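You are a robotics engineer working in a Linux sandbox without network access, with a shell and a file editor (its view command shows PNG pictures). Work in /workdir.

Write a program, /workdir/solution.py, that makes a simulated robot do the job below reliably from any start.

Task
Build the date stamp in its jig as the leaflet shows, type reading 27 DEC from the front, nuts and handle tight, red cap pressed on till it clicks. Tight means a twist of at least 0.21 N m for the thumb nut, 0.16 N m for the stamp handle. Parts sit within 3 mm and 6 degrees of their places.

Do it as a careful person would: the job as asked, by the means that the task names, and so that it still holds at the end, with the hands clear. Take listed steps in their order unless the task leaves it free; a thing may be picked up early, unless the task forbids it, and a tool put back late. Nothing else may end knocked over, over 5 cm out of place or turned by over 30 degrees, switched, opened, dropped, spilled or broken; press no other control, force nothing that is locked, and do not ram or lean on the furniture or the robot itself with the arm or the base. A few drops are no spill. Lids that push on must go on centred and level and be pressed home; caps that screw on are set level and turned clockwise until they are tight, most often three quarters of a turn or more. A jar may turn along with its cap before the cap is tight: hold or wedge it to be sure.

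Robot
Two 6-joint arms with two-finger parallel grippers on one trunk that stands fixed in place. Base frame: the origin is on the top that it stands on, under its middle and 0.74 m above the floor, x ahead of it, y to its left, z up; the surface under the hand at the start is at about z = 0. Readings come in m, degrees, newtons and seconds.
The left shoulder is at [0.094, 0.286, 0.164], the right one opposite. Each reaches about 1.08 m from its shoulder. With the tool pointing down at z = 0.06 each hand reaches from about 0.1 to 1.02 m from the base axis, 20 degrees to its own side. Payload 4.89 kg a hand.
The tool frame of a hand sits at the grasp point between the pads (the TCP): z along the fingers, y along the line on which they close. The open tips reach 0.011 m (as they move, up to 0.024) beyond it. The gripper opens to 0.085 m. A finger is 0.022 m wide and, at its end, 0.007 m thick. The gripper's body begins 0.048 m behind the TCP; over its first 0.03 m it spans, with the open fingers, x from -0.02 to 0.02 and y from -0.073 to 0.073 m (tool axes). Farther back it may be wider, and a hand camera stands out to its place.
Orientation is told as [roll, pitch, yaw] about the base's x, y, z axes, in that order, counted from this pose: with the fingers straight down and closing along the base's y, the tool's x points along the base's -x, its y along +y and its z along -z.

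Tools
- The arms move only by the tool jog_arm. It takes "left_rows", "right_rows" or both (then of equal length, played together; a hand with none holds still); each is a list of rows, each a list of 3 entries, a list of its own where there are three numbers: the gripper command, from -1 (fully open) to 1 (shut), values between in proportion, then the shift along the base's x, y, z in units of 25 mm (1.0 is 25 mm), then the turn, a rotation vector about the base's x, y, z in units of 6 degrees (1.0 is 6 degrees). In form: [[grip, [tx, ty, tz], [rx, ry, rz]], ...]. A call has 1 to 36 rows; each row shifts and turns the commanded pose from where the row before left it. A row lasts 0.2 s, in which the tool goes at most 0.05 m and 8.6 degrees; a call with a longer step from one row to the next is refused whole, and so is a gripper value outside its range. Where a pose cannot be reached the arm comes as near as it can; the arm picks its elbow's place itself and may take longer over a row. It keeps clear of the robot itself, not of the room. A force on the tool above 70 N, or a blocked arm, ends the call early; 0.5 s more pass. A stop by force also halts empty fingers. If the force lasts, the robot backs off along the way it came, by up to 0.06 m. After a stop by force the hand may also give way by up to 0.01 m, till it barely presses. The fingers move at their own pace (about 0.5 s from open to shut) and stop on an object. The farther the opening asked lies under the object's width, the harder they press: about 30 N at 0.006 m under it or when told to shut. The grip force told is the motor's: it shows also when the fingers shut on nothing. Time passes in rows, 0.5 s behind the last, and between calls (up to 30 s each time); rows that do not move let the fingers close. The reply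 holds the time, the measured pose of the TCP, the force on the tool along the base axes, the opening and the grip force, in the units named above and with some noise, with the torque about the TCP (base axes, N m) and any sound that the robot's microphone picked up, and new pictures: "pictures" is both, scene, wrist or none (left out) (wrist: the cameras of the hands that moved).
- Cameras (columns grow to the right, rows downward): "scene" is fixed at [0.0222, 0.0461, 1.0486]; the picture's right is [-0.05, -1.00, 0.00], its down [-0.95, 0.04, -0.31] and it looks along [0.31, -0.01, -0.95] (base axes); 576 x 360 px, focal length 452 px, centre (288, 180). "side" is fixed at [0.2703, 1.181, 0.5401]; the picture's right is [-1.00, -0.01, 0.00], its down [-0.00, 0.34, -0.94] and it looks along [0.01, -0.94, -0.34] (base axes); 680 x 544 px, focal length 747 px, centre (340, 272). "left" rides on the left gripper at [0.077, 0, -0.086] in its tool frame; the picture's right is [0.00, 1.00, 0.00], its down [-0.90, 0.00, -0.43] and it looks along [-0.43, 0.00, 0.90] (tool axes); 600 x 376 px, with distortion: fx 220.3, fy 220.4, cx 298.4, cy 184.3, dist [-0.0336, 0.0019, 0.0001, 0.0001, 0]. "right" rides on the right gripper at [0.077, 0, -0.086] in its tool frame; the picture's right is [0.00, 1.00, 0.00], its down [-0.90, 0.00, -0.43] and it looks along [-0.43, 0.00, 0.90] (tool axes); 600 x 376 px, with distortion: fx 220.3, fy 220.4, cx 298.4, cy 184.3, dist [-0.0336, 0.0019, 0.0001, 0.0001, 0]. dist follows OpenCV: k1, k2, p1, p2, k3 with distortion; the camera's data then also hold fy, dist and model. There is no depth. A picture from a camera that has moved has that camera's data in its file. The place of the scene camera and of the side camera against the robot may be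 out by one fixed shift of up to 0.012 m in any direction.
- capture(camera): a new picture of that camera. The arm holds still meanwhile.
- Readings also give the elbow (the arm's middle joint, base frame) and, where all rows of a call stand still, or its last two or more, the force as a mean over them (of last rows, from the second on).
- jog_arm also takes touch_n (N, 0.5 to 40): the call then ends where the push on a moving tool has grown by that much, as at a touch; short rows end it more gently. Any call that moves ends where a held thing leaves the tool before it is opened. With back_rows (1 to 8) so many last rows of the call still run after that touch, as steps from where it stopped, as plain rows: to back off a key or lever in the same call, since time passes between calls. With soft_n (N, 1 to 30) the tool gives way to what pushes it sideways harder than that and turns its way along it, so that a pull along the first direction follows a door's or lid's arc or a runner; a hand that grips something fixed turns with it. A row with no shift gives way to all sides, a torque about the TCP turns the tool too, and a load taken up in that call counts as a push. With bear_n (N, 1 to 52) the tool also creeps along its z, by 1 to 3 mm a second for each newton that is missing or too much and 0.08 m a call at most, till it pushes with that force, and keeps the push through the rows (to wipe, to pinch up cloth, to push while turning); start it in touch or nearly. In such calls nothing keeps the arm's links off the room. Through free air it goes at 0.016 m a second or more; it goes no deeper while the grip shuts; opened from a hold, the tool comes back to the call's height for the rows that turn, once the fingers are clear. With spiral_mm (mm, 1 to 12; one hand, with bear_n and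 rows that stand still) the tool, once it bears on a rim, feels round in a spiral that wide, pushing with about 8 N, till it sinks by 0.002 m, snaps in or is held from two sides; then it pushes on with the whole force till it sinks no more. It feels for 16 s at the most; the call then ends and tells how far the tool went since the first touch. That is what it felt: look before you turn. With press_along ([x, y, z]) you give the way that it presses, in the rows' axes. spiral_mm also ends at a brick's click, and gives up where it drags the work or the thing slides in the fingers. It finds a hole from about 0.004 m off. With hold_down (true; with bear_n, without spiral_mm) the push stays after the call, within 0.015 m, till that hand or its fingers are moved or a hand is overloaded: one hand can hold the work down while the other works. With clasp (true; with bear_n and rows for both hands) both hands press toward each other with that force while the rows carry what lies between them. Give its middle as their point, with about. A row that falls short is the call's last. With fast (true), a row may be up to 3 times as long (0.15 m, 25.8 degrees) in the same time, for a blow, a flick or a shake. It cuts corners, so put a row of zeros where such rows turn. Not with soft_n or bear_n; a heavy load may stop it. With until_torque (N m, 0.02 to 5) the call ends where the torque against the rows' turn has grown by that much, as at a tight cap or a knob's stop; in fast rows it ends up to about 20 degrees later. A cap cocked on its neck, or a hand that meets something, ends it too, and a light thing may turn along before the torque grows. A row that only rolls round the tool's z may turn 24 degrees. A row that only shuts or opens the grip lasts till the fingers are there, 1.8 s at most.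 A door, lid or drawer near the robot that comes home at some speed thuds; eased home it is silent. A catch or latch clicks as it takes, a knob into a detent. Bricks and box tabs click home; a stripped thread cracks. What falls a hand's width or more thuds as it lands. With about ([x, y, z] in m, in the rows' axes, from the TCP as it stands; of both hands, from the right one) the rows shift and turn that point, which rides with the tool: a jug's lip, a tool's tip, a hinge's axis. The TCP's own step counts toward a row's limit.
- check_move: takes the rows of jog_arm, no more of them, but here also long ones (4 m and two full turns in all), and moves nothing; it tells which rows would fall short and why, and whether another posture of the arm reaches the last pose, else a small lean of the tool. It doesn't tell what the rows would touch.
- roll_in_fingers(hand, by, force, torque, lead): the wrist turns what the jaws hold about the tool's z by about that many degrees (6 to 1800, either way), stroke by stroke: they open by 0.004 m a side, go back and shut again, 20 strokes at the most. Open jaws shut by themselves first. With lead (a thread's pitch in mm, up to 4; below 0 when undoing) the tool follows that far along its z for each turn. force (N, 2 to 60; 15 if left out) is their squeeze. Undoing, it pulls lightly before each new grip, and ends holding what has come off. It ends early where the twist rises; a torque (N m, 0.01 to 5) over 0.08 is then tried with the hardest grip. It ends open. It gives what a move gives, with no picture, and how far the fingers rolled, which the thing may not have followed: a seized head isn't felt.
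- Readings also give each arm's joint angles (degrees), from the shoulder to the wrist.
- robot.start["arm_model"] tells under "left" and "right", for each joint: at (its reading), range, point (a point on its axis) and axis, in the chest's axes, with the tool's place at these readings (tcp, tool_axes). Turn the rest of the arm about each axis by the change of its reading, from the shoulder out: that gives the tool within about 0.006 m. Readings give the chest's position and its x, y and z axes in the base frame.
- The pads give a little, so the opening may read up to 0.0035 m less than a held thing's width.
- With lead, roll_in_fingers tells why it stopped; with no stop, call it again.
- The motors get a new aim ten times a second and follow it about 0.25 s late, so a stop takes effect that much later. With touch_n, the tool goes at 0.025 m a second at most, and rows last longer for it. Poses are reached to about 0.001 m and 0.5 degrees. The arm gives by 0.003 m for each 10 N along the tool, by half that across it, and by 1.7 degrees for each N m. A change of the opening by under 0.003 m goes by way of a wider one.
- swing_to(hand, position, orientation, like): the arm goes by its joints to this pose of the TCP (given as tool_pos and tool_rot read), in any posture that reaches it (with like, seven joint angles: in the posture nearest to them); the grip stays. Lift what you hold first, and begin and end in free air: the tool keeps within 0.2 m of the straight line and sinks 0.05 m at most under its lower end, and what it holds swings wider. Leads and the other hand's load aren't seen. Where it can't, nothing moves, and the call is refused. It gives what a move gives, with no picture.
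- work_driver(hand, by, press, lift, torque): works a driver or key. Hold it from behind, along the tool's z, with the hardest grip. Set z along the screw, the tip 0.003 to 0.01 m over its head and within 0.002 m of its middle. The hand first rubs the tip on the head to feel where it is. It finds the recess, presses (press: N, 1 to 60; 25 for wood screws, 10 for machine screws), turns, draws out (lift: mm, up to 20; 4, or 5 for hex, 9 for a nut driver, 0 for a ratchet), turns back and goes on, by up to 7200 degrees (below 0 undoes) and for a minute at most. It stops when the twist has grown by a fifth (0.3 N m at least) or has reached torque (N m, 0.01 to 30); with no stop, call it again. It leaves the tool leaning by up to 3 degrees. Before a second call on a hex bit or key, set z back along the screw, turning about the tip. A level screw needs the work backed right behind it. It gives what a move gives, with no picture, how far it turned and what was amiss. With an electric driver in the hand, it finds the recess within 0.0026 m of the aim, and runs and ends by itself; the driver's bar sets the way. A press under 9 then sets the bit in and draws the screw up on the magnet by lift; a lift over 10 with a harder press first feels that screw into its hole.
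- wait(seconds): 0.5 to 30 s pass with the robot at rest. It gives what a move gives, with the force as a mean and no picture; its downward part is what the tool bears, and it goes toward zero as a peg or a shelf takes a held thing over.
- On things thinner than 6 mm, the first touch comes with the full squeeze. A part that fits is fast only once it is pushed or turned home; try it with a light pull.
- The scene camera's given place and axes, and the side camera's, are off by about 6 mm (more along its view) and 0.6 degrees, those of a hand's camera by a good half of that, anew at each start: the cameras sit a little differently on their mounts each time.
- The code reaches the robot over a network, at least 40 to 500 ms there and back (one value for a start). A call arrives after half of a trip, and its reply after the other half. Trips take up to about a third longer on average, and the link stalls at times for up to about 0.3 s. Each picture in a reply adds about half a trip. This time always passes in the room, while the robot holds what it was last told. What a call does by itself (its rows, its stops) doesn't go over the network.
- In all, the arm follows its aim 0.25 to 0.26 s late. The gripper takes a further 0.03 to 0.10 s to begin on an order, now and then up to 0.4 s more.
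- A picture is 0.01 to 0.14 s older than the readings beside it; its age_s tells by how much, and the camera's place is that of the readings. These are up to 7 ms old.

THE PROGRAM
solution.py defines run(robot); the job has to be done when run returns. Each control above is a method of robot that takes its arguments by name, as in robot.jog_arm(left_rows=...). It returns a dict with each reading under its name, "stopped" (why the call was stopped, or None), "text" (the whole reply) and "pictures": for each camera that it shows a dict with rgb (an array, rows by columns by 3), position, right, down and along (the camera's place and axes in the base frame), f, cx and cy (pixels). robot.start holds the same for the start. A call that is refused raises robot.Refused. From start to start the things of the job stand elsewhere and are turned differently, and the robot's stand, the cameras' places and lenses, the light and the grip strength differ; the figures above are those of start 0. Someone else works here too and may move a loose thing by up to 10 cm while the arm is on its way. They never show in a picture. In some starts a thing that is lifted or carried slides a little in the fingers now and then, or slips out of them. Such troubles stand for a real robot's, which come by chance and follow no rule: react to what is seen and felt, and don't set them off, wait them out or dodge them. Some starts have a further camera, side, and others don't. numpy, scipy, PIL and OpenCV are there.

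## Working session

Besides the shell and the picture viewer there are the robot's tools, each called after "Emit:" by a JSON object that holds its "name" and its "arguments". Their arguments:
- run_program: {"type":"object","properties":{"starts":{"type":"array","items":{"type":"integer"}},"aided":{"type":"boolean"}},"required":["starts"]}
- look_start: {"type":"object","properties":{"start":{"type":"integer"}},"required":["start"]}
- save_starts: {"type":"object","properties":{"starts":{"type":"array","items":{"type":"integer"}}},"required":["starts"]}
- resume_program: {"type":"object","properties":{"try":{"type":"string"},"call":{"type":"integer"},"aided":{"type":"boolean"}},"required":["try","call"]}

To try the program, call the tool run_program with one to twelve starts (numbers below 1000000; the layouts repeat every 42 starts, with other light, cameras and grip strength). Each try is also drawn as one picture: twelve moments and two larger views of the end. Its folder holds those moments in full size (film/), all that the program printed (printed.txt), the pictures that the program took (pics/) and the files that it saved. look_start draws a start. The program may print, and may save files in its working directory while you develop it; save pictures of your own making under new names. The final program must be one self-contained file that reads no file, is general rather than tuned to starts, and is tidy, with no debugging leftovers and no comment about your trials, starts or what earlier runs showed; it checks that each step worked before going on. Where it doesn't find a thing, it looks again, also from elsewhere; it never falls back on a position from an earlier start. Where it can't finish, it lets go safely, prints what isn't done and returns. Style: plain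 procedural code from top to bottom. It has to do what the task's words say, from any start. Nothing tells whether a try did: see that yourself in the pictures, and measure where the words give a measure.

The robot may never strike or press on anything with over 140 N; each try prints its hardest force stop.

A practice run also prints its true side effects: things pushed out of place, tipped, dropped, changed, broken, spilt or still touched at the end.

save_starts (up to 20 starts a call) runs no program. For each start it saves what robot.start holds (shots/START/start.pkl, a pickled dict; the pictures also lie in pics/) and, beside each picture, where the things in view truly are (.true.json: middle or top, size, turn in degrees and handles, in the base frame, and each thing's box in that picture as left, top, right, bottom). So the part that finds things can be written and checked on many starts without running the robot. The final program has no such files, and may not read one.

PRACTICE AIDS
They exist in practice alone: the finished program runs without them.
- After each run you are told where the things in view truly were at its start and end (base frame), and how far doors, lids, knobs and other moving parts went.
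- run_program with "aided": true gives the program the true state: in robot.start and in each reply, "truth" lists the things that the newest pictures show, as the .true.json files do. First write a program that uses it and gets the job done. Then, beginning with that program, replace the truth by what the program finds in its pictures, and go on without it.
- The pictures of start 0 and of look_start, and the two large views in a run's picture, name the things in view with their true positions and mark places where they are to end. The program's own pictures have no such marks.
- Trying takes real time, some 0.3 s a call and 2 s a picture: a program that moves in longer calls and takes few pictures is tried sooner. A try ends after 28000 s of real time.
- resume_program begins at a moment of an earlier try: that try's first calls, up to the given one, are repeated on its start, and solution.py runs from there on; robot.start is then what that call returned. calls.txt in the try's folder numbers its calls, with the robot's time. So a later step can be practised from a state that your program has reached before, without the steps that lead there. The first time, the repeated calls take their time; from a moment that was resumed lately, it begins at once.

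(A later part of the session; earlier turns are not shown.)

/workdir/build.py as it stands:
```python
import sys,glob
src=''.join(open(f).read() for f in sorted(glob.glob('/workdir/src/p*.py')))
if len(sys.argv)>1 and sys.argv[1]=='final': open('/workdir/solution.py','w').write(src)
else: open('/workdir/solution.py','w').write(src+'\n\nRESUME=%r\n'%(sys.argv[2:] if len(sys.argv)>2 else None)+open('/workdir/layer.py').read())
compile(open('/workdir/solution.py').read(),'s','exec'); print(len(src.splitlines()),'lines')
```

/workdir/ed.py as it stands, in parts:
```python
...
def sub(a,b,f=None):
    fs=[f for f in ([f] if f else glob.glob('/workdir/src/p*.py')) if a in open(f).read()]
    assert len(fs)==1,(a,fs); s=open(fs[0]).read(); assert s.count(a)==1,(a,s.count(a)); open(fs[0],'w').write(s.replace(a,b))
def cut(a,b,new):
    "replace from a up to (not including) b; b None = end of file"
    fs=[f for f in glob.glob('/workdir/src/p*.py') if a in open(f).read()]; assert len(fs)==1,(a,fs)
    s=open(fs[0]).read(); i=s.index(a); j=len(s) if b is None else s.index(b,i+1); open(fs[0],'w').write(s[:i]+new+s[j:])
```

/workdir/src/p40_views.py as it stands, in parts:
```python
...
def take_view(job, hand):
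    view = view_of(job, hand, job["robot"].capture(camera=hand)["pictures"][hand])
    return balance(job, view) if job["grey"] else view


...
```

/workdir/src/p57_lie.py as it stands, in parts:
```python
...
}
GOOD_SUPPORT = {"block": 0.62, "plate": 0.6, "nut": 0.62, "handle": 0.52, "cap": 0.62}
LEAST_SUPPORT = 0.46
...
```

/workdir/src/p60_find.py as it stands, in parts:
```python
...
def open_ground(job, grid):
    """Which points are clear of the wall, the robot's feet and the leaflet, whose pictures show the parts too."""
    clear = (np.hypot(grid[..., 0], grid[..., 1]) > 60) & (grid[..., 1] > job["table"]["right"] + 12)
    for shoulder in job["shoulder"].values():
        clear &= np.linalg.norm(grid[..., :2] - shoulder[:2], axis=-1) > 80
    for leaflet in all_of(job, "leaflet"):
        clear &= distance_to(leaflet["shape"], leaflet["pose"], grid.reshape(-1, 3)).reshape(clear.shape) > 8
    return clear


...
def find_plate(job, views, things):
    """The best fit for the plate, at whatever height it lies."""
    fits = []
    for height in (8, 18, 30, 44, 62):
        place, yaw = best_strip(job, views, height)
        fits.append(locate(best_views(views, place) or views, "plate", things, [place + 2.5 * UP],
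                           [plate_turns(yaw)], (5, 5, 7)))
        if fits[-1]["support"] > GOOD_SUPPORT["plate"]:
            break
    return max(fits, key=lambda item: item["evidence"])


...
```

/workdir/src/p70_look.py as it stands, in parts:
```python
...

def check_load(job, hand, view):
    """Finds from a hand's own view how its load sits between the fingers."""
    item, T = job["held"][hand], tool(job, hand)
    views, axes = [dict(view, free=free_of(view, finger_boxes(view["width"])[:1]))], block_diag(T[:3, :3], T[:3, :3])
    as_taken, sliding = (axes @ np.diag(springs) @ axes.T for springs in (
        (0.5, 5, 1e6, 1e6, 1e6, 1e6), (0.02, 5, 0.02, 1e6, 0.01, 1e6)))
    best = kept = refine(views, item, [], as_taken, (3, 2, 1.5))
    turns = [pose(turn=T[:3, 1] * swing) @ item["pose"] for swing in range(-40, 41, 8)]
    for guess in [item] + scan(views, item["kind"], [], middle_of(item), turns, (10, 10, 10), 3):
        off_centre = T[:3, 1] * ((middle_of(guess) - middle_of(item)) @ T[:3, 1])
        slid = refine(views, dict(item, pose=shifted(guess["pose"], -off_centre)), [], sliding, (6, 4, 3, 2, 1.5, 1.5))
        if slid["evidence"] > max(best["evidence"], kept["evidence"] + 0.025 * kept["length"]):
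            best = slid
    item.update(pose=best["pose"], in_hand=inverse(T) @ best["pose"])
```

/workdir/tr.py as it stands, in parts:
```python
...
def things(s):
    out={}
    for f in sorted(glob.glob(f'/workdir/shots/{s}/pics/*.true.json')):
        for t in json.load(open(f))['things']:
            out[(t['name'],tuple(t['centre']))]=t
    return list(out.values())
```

```bash
cd /workdir; cat src/p80*.py src/p90*.py
```

```text
# ---------------------------------------------------------------------------
# Choosing a grip.
# ---------------------------------------------------------------------------

# For each part: the height of what the pads hold, how far the tips reach past it, and its width by the way of closing.
HOLDS = {"block": (30.0, 6.0, {0: 24.0, 90: 20.0, 180: 24.0, 270: 20.0}),
         "plate": (4.0, 2.5, {0: 28.0, 180: 28.0}),
         "nut": (10.3, 4.8, dict.fromkeys(range(0, 360, 20), 27.6)),
         "handle": (55.0, 10.0, dict.fromkeys(range(0, 360, 20), 33.6)),
         "cap": (6.5, 4.0, dict.fromkeys(range(0, 360, 20), 31.4))}
# The turns about its own axis in which a part may sit on its seat.
SPINS = {"block": (0,), "plate": (0, 180), "nut": range(0, 360, 24), "handle": range(0, 360, 24), "cap": range(0, 360, 24)}
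# How high above its seat a part first meets what it goes into or onto.
ENTRY = {"block": 20.0, "plate": 22.0, "nut": 14.0, "handle": 13.0, "cap": 6.0}
THREADS = {"nut": (1.0, 0.28), "handle": (1.25, 0.22)}    # pitch, and the twist in N m to which it is tightened
STEEPEST = 58.0                                           # how far the tool may lean from straight down
HOVER = 65.0


def seat_pose(seat):
    return seat["base"]["pose"] @ pose(seat["place"])


@lru_cache
def grips(kind):
    """The ways to hold a part, as poses of the tool in the part's frame. Plain ones serve to fit it."""
    height, depth, widths = HOLDS[kind]
    alongs = (0, 20, -20, 45, -45, 70, -70) if kind == "plate" else (0,)
    leans = [0] + [way * lean for lean in (12, 24, 35, 45, 55, 70, 90, 110, 125, 135, 150, 180) for way in (1, -1)]
    found = []
    for (spin, width), along, lean, slide, share in product(widths.items(), alongs, leans, (0, 6, -6), (1, 0.55, 0.1)):
        if slide == 0 or lean != 0:
            T = pose((along, 0, height), UP * spin) @ pose(turn=(0, lean, 0)) @ DOWN
            plain = lean == 0 and abs(along) <= 20 and share > 0.5
            found.append({"pose": T @ pose((slide, 0, share * depth - tip_reach(width))), "width": width, "plain": plain,
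                          "cost": 6 * (not plain) + abs(lean) / 20 + abs(along) / 15 + abs(slide) / 8 + 3 * (1 - share)
                          + 2 * (width < widths[0])})
    return found


def seat_tools(job, hand, kind, grip, width, seat, things):
    """The poses of the tool, roomy enough and in the order of its roll, that put a part so held on its seat."""
    rises = (0, 12, ENTRY[kind] + 35)
    tools = [seat_pose(seat) @ pose(turn=UP * spin) @ grip for spin in SPINS[kind]]
    tools = [T for T in tools if angle(T[:3, 2], -UP) < (4 if len(tools) > 2 else 9)
             and room(job, hand, [shifted(T, UP * rise) for rise in rises], width + 10, things) > 0.8]
    return sorted(tools, key=lambda T: posture(job, hand, T)["roll"])


def resting_pose(item, grip, width):
    """How a part so held can be stood on the table: upright, or else on its side if it is upside down now."""
    cloud, extra = hand_cloud(round(width + 10))
    for quarter in (0, 90, -90) if angle(item["pose"][:3, 2], UP) > 110 else (0,):
        P = pose(turn=grip[:3, 1] * quarter)
        P = shifted(P, -UP * carry(P, item["shape"]["corners"])[:, 2].min())
        if angle((P @ grip)[:3, 2], -UP) < STEEPEST and (carry(P @ grip, cloud)[:, 2] - extra).min() > 1.2:
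            return P
    return None


def opening_for(job, hand, T, width, things):
    """How wide the jaws may open to come at a grip, and a cost for how tight it is; or None."""
    if room(job, hand, [T, shifted(T, 15 * UP), shifted(T, 35 * UP)], width, things) < 2.5:
        return None
    if room(job, hand, [backed(T, HOVER)], IDLE_WIDTH, things) < FREE_AIR / 2 + 1:
        return None
    for cost, spare, needed in ((0, 18, 7.0), (0.7, 16, 4.0), (2, 12, 3.0), (4, 8, 2.0)):
        if (room(job, hand, [T], width + spare, things) > 2
                and room(job, hand, [backed(T, back) for back in (5, 15, 30, 48)], width + spare, things) > needed):
            return width + spare, cost
    return None


def plan_grip(job, item, seat, things, plain_only=False):
    """The best grip on a part: one that serves to fit it, or else one to stand it somewhere better; or None."""
    choices = []
    for grip in grips(item["kind"]):
        T = item["pose"] @ grip["pose"]
        if T[2, 2] < -np.cos(np.radians(STEEPEST)) and (grip["plain"] or not plain_only):
            for hand, side in SIDES.items():
                swing = (3 - np.trace(T[:3, :3].T @ tool(job, hand)[:3, :3])) / 4
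                far_side = np.clip(-side * T[1, 3] / 100, -0.3, 1.5)
                choices.append((grip["cost"] + 3 * (1 + T[2, 2]) + 0.6 * swing + far_side, hand, grip, T))
    best = None
    for cost, hand, grip, T in sorted(choices, key=lambda choice: choice[0]):
        if best is not None and cost > best["cost"]:
            break
        if any(hand == barred and np.allclose(T[:3, :3], B[:3, :3], atol=0.15) and np.allclose(T[:3, 3], B[:3, 3], atol=8)
               for barred, B in job["barred"]):
            continue
        opening = opening_for(job, hand, T, grip["width"], things) if in_reach(job, hand, T) else None
        if opening is None:
            continue
        direct = grip["plain"] and bool(seat_tools(job, hand, item["kind"], grip["pose"], grip["width"], seat, things))
        if not direct and (plain_only or resting_pose(item, grip["pose"], grip["width"]) is None):
            continue
        cost += opening[1] + 6 * (grip["plain"] and not direct)
        if best is None or cost < best["cost"]:
            best = dict(grip, hand=hand, tool=T, opening=opening[0], direct=direct, cost=cost)
    return best


def free_spots(job, hand, item, seat):
    """Poses of the tool that stand the part in its hand on the open table, where it can then be taken plainly."""
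    things, grip = others(job, item), inverse(item["in_hand"])
    P = resting_pose(dict(item, pose=item["found"]), grip, item["width"])
    if P is None:
        return
    spots = table_grid(job, 0, 25).reshape(-1, 3).astype(float)
    spots = spots[(spots[:, 0] > 130) & (spots[:, 1] > job["table"]["right"] + 130) & (spots[:, 1] < job["table"]["left"] - 130)]
    gap = gaps(things, spots + 8 * UP, -np.inf)
    cost = np.linalg.norm(spots - middle_of(item), axis=1) - 4 * np.minimum(gap, 80) + np.abs(spots[:, 0] - 330)
    for spot in spots[gap > 40][np.argsort(cost[gap > 40])][:150]:
        stands = [pose(spot, UP * yaw) @ shifted(P, -carry(P, item["shape"]["middle"]) * (1, 1, 0)) for yaw in range(0, 360, 30)]
        for stand in sorted(stands, key=lambda S: np.linalg.norm(turn_between(tool(job, hand), S @ grip))):
            T = stand @ grip
            if (gaps(things, carry(stand, item["shape"]["corners"]), -np.inf).min() > 22
                    and room(job, hand, [shifted(T, 12 * UP), shifted(T, 45 * UP), backed(T, 50)], item["width"] + 12, things) > 11
                    and (stand[2, 2] < 0.9 or plan_grip(job, dict(item, pose=stand), seat, things, plain_only=True))):
                yield T
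                break


# ---------------------------------------------------------------------------
# Handling the parts.
# ---------------------------------------------------------------------------

def withdraw(job, hand):
    """Draws an empty hand back along its fingers till it is in free air."""
    here, width = tool(job, hand), jaw_width(job, hand)
    for back in range(0, 101, 10):
        if room(job, hand, [backed(here, back)], max(width, IDLE_WIDTH), job["things"]) > FREE_AIR + 6:
            break
        if not in_reach(job, hand, backed(here, back + 10)):
            break
    if back:
        move_to(job, hand, backed(here, back), 12)
    if abs(job["width"][hand] - IDLE_WIDTH) > 3:
        set_jaws(job, hand, IDLE_WIDTH)


def release(job, hand):
    item, job["held"][hand] = job["held"][hand], None
    set_jaws(job, hand, item["width"] + 10)


def squeeze(job, hand, item, opening):
    """Shuts the jaws, and makes sure that they hold something as wide as the part."""
    set_jaws(job, hand, 0.0)
    if not -4 < jaw_width(job, hand) - item["width"] < 2.5:
        set_jaws(job, hand, opening)
        raise Lost(f"the fingers missed the {item['kind']}")


def may_be(item, sign):
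    """Whether a part may be the one with a sign. A block that stands and was seen from close by must show it."""
    if sign is None or item["sign"] == sign:
        return True
    return item["match"] < 0.7 and not (item.get("seen") and item["pose"][2, 2] > 0.9)


def grasp(job, item, seat):
    """Looks closely at a part and takes hold of it. Gives the plan that it followed, or None."""
    plan = plan_grip(job, item, seat, others(job, item))
    hand = plan["hand"] if plan else nearer_hand(job, middle_of(item))
    views = look_at(job, hand, middle_of(item), plan["tool"] if plan else tool(job, hand), item["shape"]["radius"])
    sight(job, item, views)
    item["seen"] = True
    for _ in range(6):
        plan = plan_grip(job, item, seat, others(job, item)) if may_be(item, seat["sign"]) else None
        if plan is None:
            return None
        hand, T = plan["hand"], plan["tool"]
        if travel(job, hand, backed(T, HOVER), [T, shifted(T, 35 * UP)]):
            break
        job["barred"].append((hand, T))
    else:
        return None
    set_jaws(job, hand, plan["opening"])
    confirm(job, item, views + [take_view(job, hand)])
    planned, T = T, item["pose"] @ plan["pose"]
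    if np.linalg.norm(turn_between(planned, T)) > 10 or not may_be(item, seat["sign"]):
        return None
    move_to(job, hand, backed(T, 45))
    if not move_to(job, hand, T, 5, touch_n=6):
        if np.linalg.norm(tool(job, hand)[:3, 3] - T[:3, 3]) > 3:
            raise Lost(f"the fingers met something on the way to the {item['kind']}")
        T = backed(tool(job, hand), 1.5)
        move_to(job, hand, T)
    else:
        settle(job, hand, T, 0.8)
    item.update(width=plan["width"], found=item["pose"])
    squeeze(job, hand, item, plan["opening"])
    miss = carry(inverse(tool(job, hand)), (item["pose"] @ plan["pose"])[:3, 3])
    item["in_hand"] = shifted(inverse(plan["pose"]), miss * (1, 0, 1))
    job["held"][hand] = item
    return plan


def set_down(job, hand, seat):
    """Stands what a hand holds on the open table, so that it can be taken in a better way."""
    item = job["held"][hand]
    for _ in range(3):
        goal = next((T for T in islice(free_spots(job, hand, item, seat), 5) if travel(job, hand, shifted(T, 45 * UP), [T])), None)
        if goal is None:
            break
        before = item["in_hand"]
        check_load(job, hand, take_view(job, hand))
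        if np.linalg.norm(turn_between(before, item["in_hand"])) < 5:
            move_to(job, hand, shifted(goal, 18 * UP))
            move_to(job, hand, shifted(goal, -6 * UP), 2, touch_n=4)
            release(job, hand)
            return withdraw(job, hand)
    raise Stuck(f"there is no place to put the {item['kind']} down")


def offset_from(item, seat):
    """How far a part is beside its seat and above it, and by how much it is turned from how it should sit."""
    local = inverse(seat_pose(seat)) @ item["pose"]
    turned = angle(local[:3, 2], UP)
    if len(SPINS[item["kind"]]) <= 2:
        turned = min(np.linalg.norm(turn_between(pose(turn=UP * spin), local)) for spin in SPINS[item["kind"]])
    return np.hypot(*local[:2, 3]), local[2, 3], turned


def started(item, seat):
    """Whether a part has gone well into or onto its seat."""
    beside, above, turned = offset_from(item, seat)
    return beside < 3.5 and turned < 8 and above < {"nut": 9.5, "handle": 8.5, "cap": 4.0}.get(item["kind"], 3.0)


def first_tool(job, hand, kind, tools):
    """Of the tool's poses at a seat, the one with the longest way to turn on for a screw, else the handiest."""
    rolls = np.array([posture(job, hand, T)["roll"] for T in tools])
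    if kind not in THREADS:
        return tools[np.abs(rolls - posture(job, hand, tool(job, hand))["roll"] / 2).argmin()]
    runs = np.concatenate([[0], np.cumsum(np.diff(rolls) > 30)])
    return tools[np.flatnonzero(runs == np.bincount(runs).argmax())[0]]


def aim_at_seat(job, hand, seat):
    """Looks at the load and the seat together. Gives the tool's pose that unites them, or None."""
    item, base, view = job["held"][hand], seat["base"], take_view(job, hand)
    check_load(job, hand, view)
    base["pose"] = refine([view], base, others(job, base), FIRM, (2.5, 2, 1.5))["pose"]
    tools = seat_tools(job, hand, item["kind"], inverse(item["in_hand"]), item["width"], seat, others(job, item))
    return next((T for T in tools if np.linalg.norm(turn_between(tool(job, hand), T)) < 11), None)


def lower_onto(job, hand, seat):
    """Carries a part to its seat and lowers it till it rests there. Tells whether it does."""
    item = job["held"][hand]
    entry = ENTRY[item["kind"]]
    tools = seat_tools(job, hand, item["kind"], inverse(item["in_hand"]), item["width"], seat, others(job, item))
    goal = first_tool(job, hand, item["kind"], tools) if tools else None
    if goal is None or not travel(job, hand, shifted(goal, UP * (entry + 35)), [goal]):
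        return False
    for attempt in range(4):
        for _ in range(1 if attempt else 2):
            goal = aim_at_seat(job, hand, seat)
            if goal is None:
                move_by(job, hand, 30 * UP)
                return False
            goal = shifted(goal, bool(attempt) * job["chance"].normal(size=3) * (0.4, 0.4, 0))
            move_to(job, hand, shifted(goal, UP * (entry + 5)), 5, touch_n=6)
            settle(job, hand, shifted(goal, UP * (entry + 5)), 0.4)
        depth = -UP * (entry + 8)
        move_by(job, hand, depth, 2, touch_n=8 if item["kind"] in ("block", "plate") else 4)
        if not started(item, seat) and offset_from(item, seat)[1] > entry - 4:
            move(job, hand, [tool(job, hand)] * 3, bear_n=8, spiral_mm=3)
        if started(item, seat):
            return True
        move_by(job, hand, UP * max(0, entry + 8 - offset_from(item, seat)[1]), 5)
    move_by(job, hand, 30 * UP)
    return False


def free_roll(job, hand, item, T, way):
    """How far the tool can roll from T, clockwise from above or against it."""
    things, turn = others(job, item), 0
    while turn < 300 and room(job, hand, [T @ pose(turn=UP * way * (turn + 12))], item["width"] + 12, things) > 2.5:
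        turn += 12
    return turn


def screw_home(job, hand, seat):
    """Turns a nut or the handle down its thread, stroke by stroke, and tightens it. Tells whether it is tight."""
    item, here = job["held"][hand], tool(job, hand)
    (pitch, twist), axis, above = THREADS[item["kind"]], seat_pose(seat)[:3, 3], offset_from(item, seat)[1]
    centred = pose_from_axes((*axis[:2], here[2, 3]), here[:3, 1], -UP)
    forth, back = (free_roll(job, hand, item, centred, way) for way in (1, -1))
    stroke, step, sunk = forth, 8, 0.0
    while forth + back >= 60 and sunk < above + 2.5 * pitch:
        here, turns = tool(job, hand), np.linspace(0, stroke, -(-stroke // step) + 1)[1:]
        pivot = item["pose"][:3, 3] if job["held"][hand] else here[:3, 3]
        if not move(job, hand, [nudged(here, np.array([0, 0, -pitch * turn / 360, 0, 0, -turn]), pivot) for turn in turns],
                    until_torque=0.08):
            break
        job["held"][hand], sunk = None, sunk + pitch * stroke / 360
        set_jaws(job, hand, item["width"] + 10)
        lowered = shifted(centred, -UP * min(sunk, above))
        move(job, hand, [lowered @ pose(turn=UP * turn) for turn in np.linspace(forth, -back, (forth + back) // 22 + 2)])
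        squeeze(job, hand, item, item["width"] + 10)
        stroke, step = forth + back, 12
    job["held"][hand], job["width"][hand] = None, item["width"] + 10
    for _ in range(2 if sunk else 5):
        job["reading"] = job["robot"].roll_in_fingers(hand=hand, by=540, lead=pitch, torque=twist)
        if "torque asked for" in str(job["reading"]["stopped"]):
            return True
    return False


def press_home(job, hand):
    """Presses the cap down till it clicks. Tells whether it did."""
    for options in ({"bear_n": 16}, {"bear_n": 24, "spiral_mm": 2}):
        if "snap" in job["heard"] or "click" in job["heard"]:
            break
        move(job, hand, [tool(job, hand)] * 8, **options)
    clicked = "snap" in job["heard"] or "click" in job["heard"]
    release(job, hand)
    return clicked


def sits_right(job, item, seat, views):
    """Whether the views show a part on its seat."""
    things, spins = others(job, item), [seat_pose(seat) @ pose(turn=UP * spin) for spin in SPINS[item["kind"]]]
    seated = dict(item, pose=min(spins, key=lambda T: np.linalg.norm(turn_between(item["pose"], T))))
    fit = refine(views, seated, things, LEVEL, (6, 4, 3, 2, 1.5))
    if seat["sign"] is not None:
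        fit = read_sign(views, fit, things)
    beside, above, turned = offset_from(fit, seat)
    if len(views) < 2 or fit["support"] < LEAST_SUPPORT or fit["sign"] != seat["sign"]:
        return False
    right = beside < 2.5 and abs(above) < 2.2 and turned < 5
    item["pose"] = shifted(fit["pose"], -above * UP) if right else fit["pose"]
    return right


def place_part(job, item, seat):
    """One attempt to get a part onto its seat, or at least into a better place. Tells whether it is fitted."""
    plan = grasp(job, item, seat)
    if plan is None:
        return False
    hand, job["heard"] = plan["hand"], ""
    if plan["plain"] and started(item, seat):
        move_by(job, hand, -8 * UP, 1, touch_n=4)
    else:
        move_by(job, hand, 35 * UP, 5, touch_n=15)
        if not (plan["direct"] and lower_onto(job, hand, seat)):
            set_down(job, hand, seat)
            return False
    if item["kind"] in THREADS:
        fast = screw_home(job, hand, seat)
    elif item["kind"] == "cap":
        fast = press_home(job, hand)
    else:
        fast = True
        release(job, hand)
    item["pose"] = shifted(item["pose"], -UP * offset_from(item, seat)[1])
    withdraw(job, hand)
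    views = look_at(job, hand, middle_of(item), tool(job, hand), item["shape"]["radius"])
    return sits_right(job, item, seat, views) and fast


def choose(job, seat):
    """The loose part that is likeliest to be the right one for a seat, or None."""
    loose = [item for item in all_of(job, seat["kind"]) if not item["fitted"] and may_be(item, seat["sign"])]
    if seat["sign"] is not None:
        return max(loose, key=lambda item: item["matches"][seat["sign"]], default=None)
    return min(loose, key=lambda item: (item.get("attempts", 0), -round(item["pose"][2, 2], 1),
                                        np.linalg.norm(middle_of(item) - seat_pose(seat)[:3, 3])), default=None)


def install(job, seat):
    """Finds the part for a seat and fits it there, looking for it again whenever it is lost."""
    surveys = 0
    for _ in range(14):
        item = choose(job, seat)
        if item is None:
            if surveys == 3:
                raise Stuck("a part is not in sight")
            surveys += 1
            survey(job)
            continue
        item["attempts"] = item.get("attempts", 0) + 1
        try:
            item["fitted"] = place_part(job, item, seat)
        except Lost as lost:
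            print(f"{seat['name']}: {lost}; looking again")
            for hand in SIDES:
                withdraw(job, hand)
            job["things"] = others(job, item)
            search_near(job, item["kind"], middle_of(item))
        if item["fitted"]:
            seat["part"], job["barred"] = item, []
            return item
    raise Stuck("a part would not go to its place")


def check_type(job, seats):
    """Reads the whole line of type from the front, and sets again any block that is amiss."""
    frame = seats[0]["base"]
    for _ in range(3):
        place = carry(frame["pose"], (0, 0, 50))
        hand = max(SIDES, key=lambda hand: np.linalg.norm(tool(job, hand)[:3, 3] - parking(hand)[:3, 3]))
        views = look_at(job, hand, place, tool_at(place), 40, (50, -50))
        amiss = [seat for seat in seats if not sits_right(job, seat["part"], seat, views)]
        if not amiss:
            return
        for seat in amiss:
            seat.pop("part")["fitted"] = False
            install(job, seat)
    raise Stuck("the type does not stay in its pockets")


def let_go(job):
    """Puts down whatever is still in a hand, and takes the hands away."""
    for hand in SIDES:
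        try:
            if job["held"][hand] is not None:
                move_by(job, hand, -UP * job["held"][hand]["pose"][2, 3], 5, touch_n=4)
                release(job, hand)
        except Lost as lost:
            print(lost)
        withdraw(job, hand)
    for hand in SIDES:
        try:
            park(job, hand)
        except Stuck as stuck:
            print(stuck)


# The stamp in the leaflet's order: what each step is called, its part and sign, what that goes on, and where on it.
STEPS = ([(f"type block {sign}", "block", sign, "frame", (x, 0, 14)) for sign, x in TYPE.items()]
         + [("top plate", "plate", None, "frame", (0, 0, 54))]
         + [(f"{side} thumb nut", "nut", None, "frame", (x, 0, 62)) for side, x in zip(("left", "right"), POSTS)]
         + [("handle", "handle", None, "plate", (0, 0, 8)), ("red cap", "cap", None, "handle", (0, 0, 67))])


def run(robot):
    job = new_job(robot)
    seats = [dict(zip(("name", "kind", "sign", "base", "place"), step)) for step in STEPS]
    try:
        clear_the_view(job)
        survey(job)
        for seat in seats:
            if seat["kind"] == "plate":
                check_type(job, seats[:len(TYPE)])
            seat["base"] = next(item for item in all_of(job, seat["base"]) if item["fitted"])
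            install(job, seat)
            print(f"{seat['name']}: fitted")
    except (Stuck, robot.Refused) as trouble:
        print(f"Stopped: {trouble}. Not done: {', '.join(seat['name'] for seat in seats if 'part' not in seat)}.")
    let_go(job)
```

```bash
cd /workdir; cat lg.py t9.py t8.py ed.py mont.py; sed -n 1,80p data.py; cat tr.py; cat runs/015_start26/log.txt 2>/dev/null | head -5; ls runs/015_start26
```

```text
exec(open('/workdir/data.py').read())
np.set_printoptions(suppress=True,precision=1,linewidth=200)
_cache={}
def log(run):
    if run not in _cache: _cache.clear(); _cache[run]=pickle.load(open(glob.glob(f'/workdir/runs/{run}/log.pkl')[0],'rb'))
    return _cache[run]
def restore(blob):
    st=pickle.loads(blob); st['things']=[dict(t,shape=SHAPES.get(t['kind'],t['shape'])) for t in st['things']]
    st['held']={h:None if i is None else st['things'][i] for h,i in st.pop('held_i').items()}; return st
def getview(run,n,job=None):
    r=log(run)['views'][n]; job=job or restore(r['job'])
    v={k:r[k] for k in ('hand','told','focal','centre','warp','tool','width','truth')}; v['rgb']=cv2.imdecode(r['png'],1); v['mount']=job['mount']; v['n']=n
    v['free']=free_of(v,finger_boxes(v['width']))
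    return job,(balance(job,v) if job['grey'] else v)
def held_views(run):
    return [n for n,r in enumerate(log(run)['views']) if any(i is not None for i in pickle.loads(r['job'])['held_i'].values())]
exec(open('/workdir/lg.py').read())
def sv(run):
    L=log(run); job=restore(L['states'][0][2]); job['things']=[t for t in job['things'] if t['kind'] not in PARTS]
    V=[getview(run,n,job)[1] for n,r in enumerate(L['views']) if r['call']<=L['states'][0][1]]
    truth=list({(t['name'],tuple(t['centre'])):t for v in V for t in v['truth']}.values()) or _things(int(run.split('start')[1])%42)
    return job,V,truth
if __name__=='__main__':
  for pat in sys.argv[1:]:
    for run in sorted(os.path.basename(p) for p in glob.glob('/workdir/runs/'+pat+'*')):
        job,V,truth=sv(run); o=run
        for kind,n in PARTS.items():
            t0=time.time(); F=find_parts(job,V,kind,n,job['things']); job['things']+=F; o+=' %s(%d/%d %.0fs)'%(kind[:3],len(F),n,time.time()-t0)
            for it in F:
                t,e=cmp(it,truth); tl=angle(it['pose'][:3,2],UP)
                if kind=='block': o+=' %s%s'%(it['sign'],'' if NAME[t['name'].split()[-1]]==it['sign'] else '!')
                o+=('%.2f'%it['support'])[1:]+('?' if t is None else '' if np.linalg.norm(e)<3 and abs(tl-t.get('tilt',0))<5 else '[%s %.0f/%.0f]'%(e.round(),tl,t.get('tilt',0)))
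        print(o)
exec(open('/workdir/lg.py').read())
ims=[]
for run in ('015_start26','015_start0'):
    for n in held_views(run)[:6]:
        job,v=getview(run,n); it=job['held'][v['hand']]; w=dict(v,free=free_of(v,finger_boxes(v['width'])[:1]))
        it['pose']=v['tool']@pose((0,0,47.8))@(np.round(it['in_hand']*np.array([1,1,1,0]))+np.diag([0,0,0,1])) if n==n else 0
        ims.append(draw(w,[it],middle_of(it),50,4))
mont(ims,4,'a.png')
import glob
def sub(a,b,f=None):
    fs=[f for f in ([f] if f else glob.glob('/workdir/src/p*.py')) if a in open(f).read()]
    assert len(fs)==1,(a,fs); s=open(fs[0]).read(); assert s.count(a)==1,(a,s.count(a)); open(fs[0],'w').write(s.replace(a,b))
def cut(a,b,new):
    "replace from a up to (not including) b; b None = end of file"
    fs=[f for f in glob.glob('/workdir/src/p*.py') if a in open(f).read()]; assert len(fs)==1,(a,fs)
    s=open(fs[0]).read(); i=s.index(a); j=len(s) if b is None else s.index(b,i+1); open(fs[0],'w').write(s[:i]+new+s[j:])
import sys,pickle,glob,numpy as np,cv2
def mont(ims,cols,name,scale=1.0):
    ims=[cv2.resize(i,None,fx=scale,fy=scale,interpolation=cv2.INTER_CUBIC if scale>1 else cv2.INTER_AREA) if scale!=1 else i for i in ims]
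    Hh=max(i.shape[0] for i in ims); W=max(i.shape[1] for i in ims)
    rows=(len(ims)+cols-1)//cols
    out=np.zeros((rows*Hh,cols*W,3),np.uint8)
    for k,i in enumerate(ims):
        if i.ndim==2: i=np.dstack([i]*3)
        out[k//cols*Hh:k//cols*Hh+i.shape[0],k%cols*W:k%cols*W+i.shape[1]]=i
    cv2.imwrite('/workdir/v/'+name,out[:,:,::-1])
def load(run):
    return pickle.load(open(sorted(glob.glob(f'/workdir/runs/{run}*/shots.pkl'))[0],'rb'))
def proj(pic,P):
    P=np.atleast_2d(P)-pic['position']
    z=P@pic['along']; x=P@pic['right']/z; y=P@pic['down']/z
    if 'dist' in pic:
        r2=x*x+y*y; k=1+pic['dist'][0]*r2+pic['dist'][1]*r2*r2; x=x*k;y=y*k
    return np.stack([pic['f']*x+pic['cx'],pic.get('fy',pic['f'])*y+pic['cy']],1)
def crop(pic,P,w=50,h=50,k=4,gain=1.3):
    u,v=proj(pic,P)[0]
    c=cv2.getRectSubPix(pic['rgb'],(2*w,2*h),(float(round(u))-.5,float(round(v))-.5))
    c=np.clip(c*gain,0,255).astype(np.uint8)
    return cv2.resize(c[::-1,::-1],None,fx=k,fy=k,interpolation=cv2.INTER_CUBIC)
exec(open('/workdir/dev.py').read())
import types, glob
from tr import things as _things
def tool_from_pic(pic):
    C=pose_from_axes(1000*np.array(pic['position']),pic['down'],pic['along'])
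    M=pose_from_axes((77,0,-86),(-0.9026,0,-0.4305),(-0.4305,0,0.9026)); return C@inverse(M)
def fake_job(s):
    st=pickle.load(open(f'/workdir/shots/{s%42}/start.pkl','rb')); st={k:v for k,v in st.items() if k!='pictures'}
    return new_job(types.SimpleNamespace(start=st))
def mkview(job,hand,pic,width):
    pic=dict(pic)
    if pic['rgb'].ndim<3: pic['rgb']=cv2.imdecode(pic['rgb'],1)
    T=tool_from_pic(pic); job['reading']=dict(job['reading'])
    job['reading'].update({hand+'_tool_pos':T[:3,3]/1000,hand+'_tool_rot':Rotation.from_matrix((T@DOWN)[:3,:3]).as_euler('xyz',degrees=True),hand+'_gripper_width':width/1000})
    return view_of(job,hand,pic)
def survey_data(s):
    job=fake_job(s); f=sorted(glob.glob(f'/workdir/runs/*_start{s}/survey.pkl'))
    if f:
        out,truth=pickle.load(open(f[-1],'rb')); V=[mkview(job,o['hand'],o['pic'],o['width']) for o in out]
    else:
        S=pickle.load(open(f'/workdir/runs/012_start{s}/shots.pkl','rb')); truth=_things(s)
        V=[mkview(job,o['cam'],o['pic'],85) for o in S if o['tag']=='survey']
    return job,V,truth
ALL=[0,2,5,28,32,33,37,8,27,29,34,35,38]
def kind_of(n):
    for k in ('block','plate','nut','cap','handle','jig','frame','case','board','leaflet','shirt'):
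        if k in n: return k
def prep(s):
    job,V,truth=survey_data(s); find_grey(job,V); V=[balance(job,v) for v in V]
    return job,V,truth
def true_mid(t): return np.array(t['centre'])*1000
def cmp(item,truth):
    c=[t for t in truth if kind_of(t['name'])==item['kind']]
    if not c: return None,None
    t=min(c,key=lambda t:np.linalg.norm(true_mid(t)-middle_of(item))); return t,middle_of(item)-true_mid(t)
def draw(view,items,place,w=45,k=4,things=()):
    u,v=np.round(project(view,place)); c=cv2.getRectSubPix(view['rgb'],(2*w,2*w),(float(u)-.5,float(v)-.5)); c=cv2.resize(np.clip(c*1.3,0,255).astype(np.uint8),None,fx=k,fy=k,interpolation=cv2.INTER_CUBIC)
    for it in items:
        for x,y in seen_edges(view,it['shape'],it['pose'],[t for t in things if t is not it and t['shape']['pieces']])[1]: cv2.circle(c,(int(round((x-u+w+.5)*k-.5)),int(round((y-v+w+.5)*k-.5))),1,(255,0,255),-1)
    return c
import os
def prep2(s):
    job,V,truth=prep(s); f=f'/workdir/v/prep{s}.pkl'
    if os.path.exists(f):
        th,m,job['table']=pickle.load(open(f,'rb')); job['things']=[dict(t,shape=SHAPES.get(t['kind'],t['shape'])) for t in th]; job['mount'].update(m)
    else:
        find_surroundings(job,V); calibrate(job,V); pickle.dump((job['things'],job['mount'],job['table']),open(f,'wb'))
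    return job,V,truth
NAME={'one':'1','two':'2','five':'5','seven':'7','c':'C','d':'D','e':'E','n':'N'}
import json,glob
def things(s):
    out={}
    for f in sorted(glob.glob(f'/workdir/shots/{s}/pics/*.true.json')):
        for t in json.load(open(f))['things']:
            out[(t['name'],tuple(t['centre']))]=t
    return list(out.values())
calls.txt
film
film.png
log.pkl
pics
printed.txt
solution.py
```

```bash
cd /workdir; cat > e1.py <<'EOF'
from ed import *
cut('def check_load(job, hand, view):',None,'''def check_load(job, hand, view):
    """Finds from a hand's own view how its load sits between the fingers."""
''')
sub('''    job["held"][hand] = item
    return plan''','''    job["held"][hand] = item
    take_view(job, hand)
    return plan''')
sub('"plate": 0.6, "nut": 0.62','"plate": 0.55, "nut": 0.62')
sub('''    clear = (np.hypot(grid[..., 0], grid[..., 1]) > 60) & (grid[..., 1] > job["table"]["right"] + 12)
''','''    x, y, table = grid[..., 0], grid[..., 1], job["table"]
    clear = (np.hypot(x, y) > 60) & (x > 45) & (y > table["right"] + 12) & (y < table["left"] - 25)
''')
sub('''        if fits[-1]["support"] > GOOD_SUPPORT["plate"]:
            break
    return max(fits, key=lambda item: item["evidence"])''','''        if fits[-1]["support"] > GOOD_SUPPORT["plate"]:
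            break
    return max(fits, key=lambda item: item["support"])''')
EOF
python3 e1.py; python3 t9.py 015; python3 build.py; python3 -c "
import json
from tr import things
import numpy as np
for s in range(42):
    T=things(s); print(s, [ (t['name'][:9],[round(1000*c) for c in t['centre']]) for t in T if 'block' in t['name']][:0], min(t['centre'][0] for t in T), max(t['centre'][1] for t in T if any(k in t['name'] for k in ('block','nut','cap','handle','plate'))), [t['centre'][1] for t in T if 'jig' in t['name']][:1])
" | awk '{printf "%s | ", $0} END {print ""}'
```

```text
015_start0 han(1/1 1s).56 cap(1/1 1s).92 nut(2/2 1s).82.75 pla(1/1 2s).74 blo(8/8 8s) 1.85 5.85 D.79 E.79 C.79 N.78 2.75 7.70
015_start26 han(1/1 1s).61 cap(1/1 1s).89 nut(2/2 1s).84.77 pla(1/1 2s).59 blo(8/8 5s) E.85 1.84 5.78 D.78 N.78 C.76 2.75 7.64
1702 lines
0 [] 0.234 0.345 [] | 1 [] 0.209 0.385 [] | 2 [] 0.126 0.312 [] | 3 [] 0.21 0.36 [] | 4 [] 0.104 0.376 [0.045] | 5 [] 0.096 0.288 [-0.005] | 6 [] 0.158 0.325 [] | 7 [] 0.228 0.358 [0.045] | 8 [] 0.257 0.347 [] | 9 [] 0.279 0.414 [0.045] | 10 [] 0.201 0.322 [-0.005] | 11 [] 0.201 0.278 [] | 12 [] 0.213 0.308 [] | 13 [] 0.265 0.27 [] | 14 [] 0.18 0.363 [0.045] | 15 [] 0.26 0.398 [] | 16 [] 0.236 0.247 [] | 17 [] 0.156 0.297 [-0.005] | 18 [] 0.242 0.297 [] | 19 [] 0.252 0.384 [] | 20 [] 0.23 0.297 [-0.005] | 21 [] 0.248 0.337 [] | 22 [] 0.155 0.257 [] | 23 [] 0.145 0.247 [] | 24 [] 0.133 0.263 [] | 25 [] 0.205 0.353 [] | 26 [] 0.27 0.409 [0.045] | 27 [] 0.128 0.282 [-0.055] | 28 [] 0.161 0.303 [] | 29 [] 0.202 0.252 [] | 30 [] 0.21 0.285 [] | 31 [] 0.188 0.411 [-0.005] | 32 [] 0.221 0.366 [] | 33 [] 0.102 0.328 [] | 34 [] 0.176 0.186 [] | 35 [] 0.269 0.247 [] | 36 [] 0.161 0.344 [0.045] | 37 [] 0.108 0.364 [0.045] | 38 [] 0.178 0.297 []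 | 39 [] 0.201 0.434 [] | 40 [] 0.166 0.362 [] | 41 [] 0.171 0.262 [] | 
```

Emit:
{"name": "run_program", "arguments": {"starts": [26,0,1,3], "aided": true}}

```text
start 26: the program ran to its end; ended at 1250 s after 759 calls; force stops 0; side effects: none; picture: runs/016_start26/film.png
truly, at the start (base frame, m): type block letter c middle [0.347, 0.336, 0.026], turned -97.0 degrees; type block seven middle [0.27, 0.159, 0.02], turned 75.0 degrees; type block letter e middle [0.334, 0.222, 0.026], turned -97.0 degrees; type block two middle [0.367, 0.409, 0.02], turned -153.0 degrees; type block letter d middle [0.398, 0.253, 0.026], turned -97.0 degrees; stamp top plate middle [0.47, -0.098, 0.011], turned 67.0 degrees; thumb nut middle [0.343, -0.155, 0.016], turned 59.0 degrees; thumb nut middle [0.33, -0.205, 0.016], turned -90.0 degrees; stamp handle middle [0.33, -0.265, 0.045], turned -90.0 degrees; red handle cap middle [0.33, -0.323, 0.016], turned -90.0 degrees; date stamp leaflet middle [0.639, -0.216, 0.133], turned -92.0 degrees; type block letter n middle [0.403, 0.291, 0.026], turned -97.0 degrees; stamp frame middle [0.36, 0.045, 0.048], turned -90.0 degrees; green staff t-shirt middle [0.607, 0.193, 0.044]; blue stamp jig middle [0.36, 0.045, 0.014], turned -90.0 degrees; type block one middle [0.339, 0.26, 0.026], turned -97.0 degrees
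truly, at the end (base frame, m): type block letter c middle [0.36, -0.009, 0.034], turned -90.0 degrees; type block seven middle [0.36, 0.073, 0.034], turned -90.0 degrees; type block letter e middle [0.36, 0.015, 0.034], turned -90.0 degrees; type block two middle [0.36, 0.097, 0.034], turned -90.0 degrees; type block letter d middle [0.359, 0.04, 0.034], turned -90.0 degrees; stamp top plate middle [0.359, 0.046, 0.073], turned 90.0 degrees; thumb nut middle [0.198, -0.05, 0.008], turned 103.0 degrees; thumb nut middle [0.36, 0.126, 0.068], turned 56.0 degrees; stamp handle middle [0.33, -0.265, 0.045], turned -90.0 degrees; red handle cap middle [0.33, -0.323, 0.016], turned -90.0 degrees; type block letter n middle [0.403, 0.292, 0.026], turned -97.0 degrees; type block one middle [0.339, 0.261, 0.026], turned -97.0 degrees; type case middle [0.371, 0.276, 0.013], turned -97.0 degrees; type block five middle [0.394, 0.216, 0.026], turned -97.0 degrees; stamp parts board middle [0.36, -0.235, 0.011], turned -90.0 degrees; date stamp leaflet middle [0.639, -0.216, 0.133], turned -92.0 degrees
type block 2: fitted
type block 7: fitted
type block D: fitted
type block E: fitted
type block C: fitted
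top plate: fitted
left thumb nut: the nut slipped out of the fingers; looking again
left thumb nut: fitted
right thumb nut: the nut slipped out of the fingers; looking again
right thumb nut: the nut slipped out of the fingers; looking again
Stopped: a part would not go to its place. Not done: right thumb nut, handle, red cap.

start 0: the program ran to its end; ended at 570 s after 670 calls; force stops 0; side effects: none; picture: runs/016_start0/film.png
truly, at the start (base frame, m): type block letter c middle [0.296, 0.345, 0.026], turned -93.0 degrees; type block seven middle [0.431, 0.27, 0.02], turned 138.0 degrees; type block letter e middle [0.29, 0.231, 0.026], turned -93.0 degrees; type block two middle [0.234, 0.059, 0.02], turned 138.0 degrees; type block letter d middle [0.352, 0.266, 0.026], turned -93.0 degrees; stamp top plate middle [0.4, -0.268, 0.02], turned 112.0 degrees; thumb nut middle [0.283, -0.116, 0.012], turned -118.0 degrees; thumb nut middle [0.28, -0.209, 0.016], turned -92.0 degrees; stamp handle middle [0.286, -0.32, 0.045], turned -42.0 degrees; red handle cap middle [0.292, -0.413, 0.008], turned -31.0 degrees; date stamp leaflet middle [0.565, -0.192, 0.133], turned -89.0 degrees; type block letter n middle [0.354, 0.304, 0.026], turned -93.0 degrees; green staff t-shirt middle [0.557, 0.193, 0.044]; type block five middle [0.35, 0.228, 0.026], turned -93.0 degrees; type case middle [0.323, 0.287, 0.013], turned -93.0 degrees; type block one middle [0.292, 0.269, 0.026], turned -93.0 degrees
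truly, at the end (base frame, m): type block letter c middle [0.296, 0.345, 0.026], turned -93.0 degrees; type block seven middle [0.311, 0.074, 0.034], turned -91.0 degrees; type block letter e middle [0.311, 0.016, 0.034], turned -90.0 degrees; type block two middle [0.311, 0.098, 0.034], turned -90.0 degrees; type block letter d middle [0.311, 0.04, 0.034], turned -90.0 degrees; stamp top plate middle [0.4, -0.268, 0.02], turned 112.0 degrees; thumb nut middle [0.283, -0.116, 0.012], turned -118.0 degrees; thumb nut middle [0.28, -0.209, 0.016], turned -92.0 degrees; stamp handle middle [0.286, -0.32, 0.045], turned -42.0 degrees; red handle cap middle [0.292, -0.413, 0.008], turned -31.0 degrees; type block letter n middle [0.354, 0.304, 0.026], turned -93.0 degrees; type block one middle [0.292, 0.269, 0.026], turned -93.0 degrees; type case middle [0.323, 0.287, 0.013], turned -93.0 degrees; type block five middle [0.35, 0.228, 0.026], turned -93.0 degrees; date stamp leaflet middle [0.565, -0.192, 0.133], turned -89.0 degrees; stamp parts board middle [0.309, -0.239, 0.011], turned -92.0 degrees
type block 2: fitted
type block 7: fitted
type block D: fitted
type block E: fitted
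type block C: the block is not where it was; looking again
type block C: the block is not where it was; looking again
type block C: the block is not where it was; looking again
type block C: the block is not where it was; looking again
type block C: the block is not where it was; looking again
type block C: the block is not where it was; looking again
type block C: the block is not where it was; looking again
type block C: the block is not where it was; looking again
type block C: the block is not where it was; looking again
type block C: the block is not where it was; looking again
type block C: the block is not where it was; looking again
type block C: the block is not where it was; looking again
type block C: the block is not where it was; looking again
type block C: the block is not where it was; looking again
Stopped: a part would not go to its place. Not done: type block C, top plate, left thumb nut, right thumb nut, handle, red cap.

start 1: the program ran to its end; ended at 48 s after 57 calls; force stops 0; side effects: none; picture: runs/016_start1/film.png
truly, at the start (base frame, m): type block letter c middle [0.296, 0.344, 0.026], turned -88.0 degrees; type block seven middle [0.209, 0.185, 0.02], turned -9.0 degrees; type block letter e middle [0.3, 0.23, 0.026], turned -88.0 degrees; type block two middle [0.364, 0.385, 0.02], turned -77.0 degrees; type block letter d middle [0.359, 0.27, 0.026], turned -88.0 degrees; stamp top plate middle [0.405, -0.057, 0.011], turned -81.0 degrees; thumb nut middle [0.267, -0.118, 0.016], turned -30.0 degrees; thumb nut middle [0.278, -0.201, 0.016], turned -90.0 degrees; stamp handle middle [0.278, -0.261, 0.045], turned -90.0 degrees; red handle cap middle [0.234, -0.414, 0.008], turned -63.0 degrees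; date stamp leaflet middle [0.582, -0.268, 0.133], turned -96.0 degrees; type block letter n middle [0.357, 0.308, 0.026], turned -88.0 degrees; green staff t-shirt middle [0.557, 0.193, 0.044]; type case middle [0.328, 0.288, 0.013], turned -88.0 degrees; type block five middle [0.36, 0.232, 0.026], turned -88.0 degrees; type block one middle [0.299, 0.268, 0.026], turned -88.0 degrees
truly, at the end (base frame, m): type block letter c middle [0.296, 0.344, 0.026], turned -88.0 degrees; type block seven middle [0.209, 0.185, 0.02], turned -9.0 degrees; type block letter e middle [0.3, 0.23, 0.026], turned -88.0 degrees; type block two middle [0.364, 0.385, 0.02], turned -77.0 degrees; type block letter d middle [0.359, 0.27, 0.026], turned -88.0 degrees; stamp top plate middle [0.405, -0.057, 0.011], turned -81.0 degrees; thumb nut middle [0.267, -0.118, 0.016], turned -30.0 degrees; thumb nut middle [0.278, -0.201, 0.016], turned -90.0 degrees; stamp handle middle [0.278, -0.261, 0.045], turned -90.0 degrees; red handle cap middle [0.234, -0.414, 0.008], turned -63.0 degrees; stamp frame middle [0.31, 0.045, 0.048], turned -90.0 degrees; type block letter n middle [0.357, 0.308, 0.026], turned -88.0 degrees; blue stamp jig middle [0.31, 0.045, 0.014], turned -90.0 degrees; type block five middle [0.36, 0.232, 0.026], turned -88.0 degrees; type block one middle [0.299, 0.268, 0.026], turned -88.0 degrees; type case middle [0.328, 0.288, 0.013], turned -88.0 degrees
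Stopped: the right arm finds no way back. Not done: type block 2, type block 7, type block D, type block E, type block C, top plate, left thumb nut, right thumb nut, handle, red cap.
the right arm finds no way back

start 3: the program ran to its end; ended at 726 s after 647 calls; force stops 0; side effects: none; picture: runs/016_start3/film.png
truly, at the start (base frame, m): type block letter c middle [0.315, 0.36, 0.026], turned -93.0 degrees; type block seven middle [0.215, 0.031, 0.02], turned -174.0 degrees; type block letter e middle [0.308, 0.246, 0.026], turned -93.0 degrees; type block two middle [0.21, 0.297, 0.02], turned 8.0 degrees; type block letter d middle [0.322, 0.195, 0.02], turned 12.0 degrees; stamp top plate middle [0.215, -0.254, 0.011], turned -91.0 degrees; thumb nut middle [0.28, -0.147, 0.016], turned -90.0 degrees; thumb nut middle [0.28, -0.205, 0.016], turned -90.0 degrees; stamp handle middle [0.28, -0.265, 0.045], turned -90.0 degrees; red handle cap middle [0.28, -0.323, 0.016], turned -90.0 degrees; date stamp leaflet middle [0.569, -0.194, 0.133], turned -99.0 degrees; green staff t-shirt middle [0.557, 0.193, 0.044]; type block letter n middle [0.372, 0.319, 0.026], turned -93.0 degrees; type block five middle [0.368, 0.243, 0.026], turned -93.0 degrees; type case middle [0.341, 0.301, 0.013], turned -93.0 degrees; type block one middle [0.31, 0.284, 0.026], turned -93.0 degrees
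truly, at the end (base frame, m): type block letter c middle [0.315, 0.36, 0.026], turned -93.0 degrees; type block seven middle [0.215, 0.031, 0.02], turned -174.0 degrees; type block letter e middle [0.308, 0.246, 0.026], turned -93.0 degrees; type block two middle [0.191, 0.269, 0.02], turned -60.0 degrees; type block letter d middle [0.322, 0.195, 0.02], turned 12.0 degrees; stamp top plate middle [0.215, -0.254, 0.011], turned -91.0 degrees; thumb nut middle [0.28, -0.147, 0.016], turned -90.0 degrees; thumb nut middle [0.28, -0.205, 0.016], turned -90.0 degrees; stamp handle middle [0.28, -0.265, 0.045], turned -90.0 degrees; red handle cap middle [0.28, -0.323, 0.016], turned -90.0 degrees; type block letter n middle [0.372, 0.319, 0.026], turned -93.0 degrees; type block one middle [0.31, 0.284, 0.026], turned -93.0 degrees; type case middle [0.341, 0.301, 0.013], turned -93.0 degrees; type block five middle [0.368, 0.243, 0.026], turned -93.0 degrees; date stamp leaflet middle [0.569, -0.194, 0.133], turned -99.0 degrees; stamp parts board middle [0.31, -0.235, 0.011], turned -90.0 degrees
type block 2: the block is not where it was; looking again
type block 2: the block is not where it was; looking again
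type block 2: the block is not where it was; looking again
type block 2: the block is not where it was; looking again
type block 2: the block is not where it was; looking again
type block 2: the block is not where it was; looking again
type block 2: the block is not where it was; looking again
type block 2: the block is not where it was; looking again
Stopped: a part would not go to its place. Not done: type block 2, type block 7, type block D, type block E, type block C, top plate, left thumb nut, right thumb nut, handle, red cap.
```

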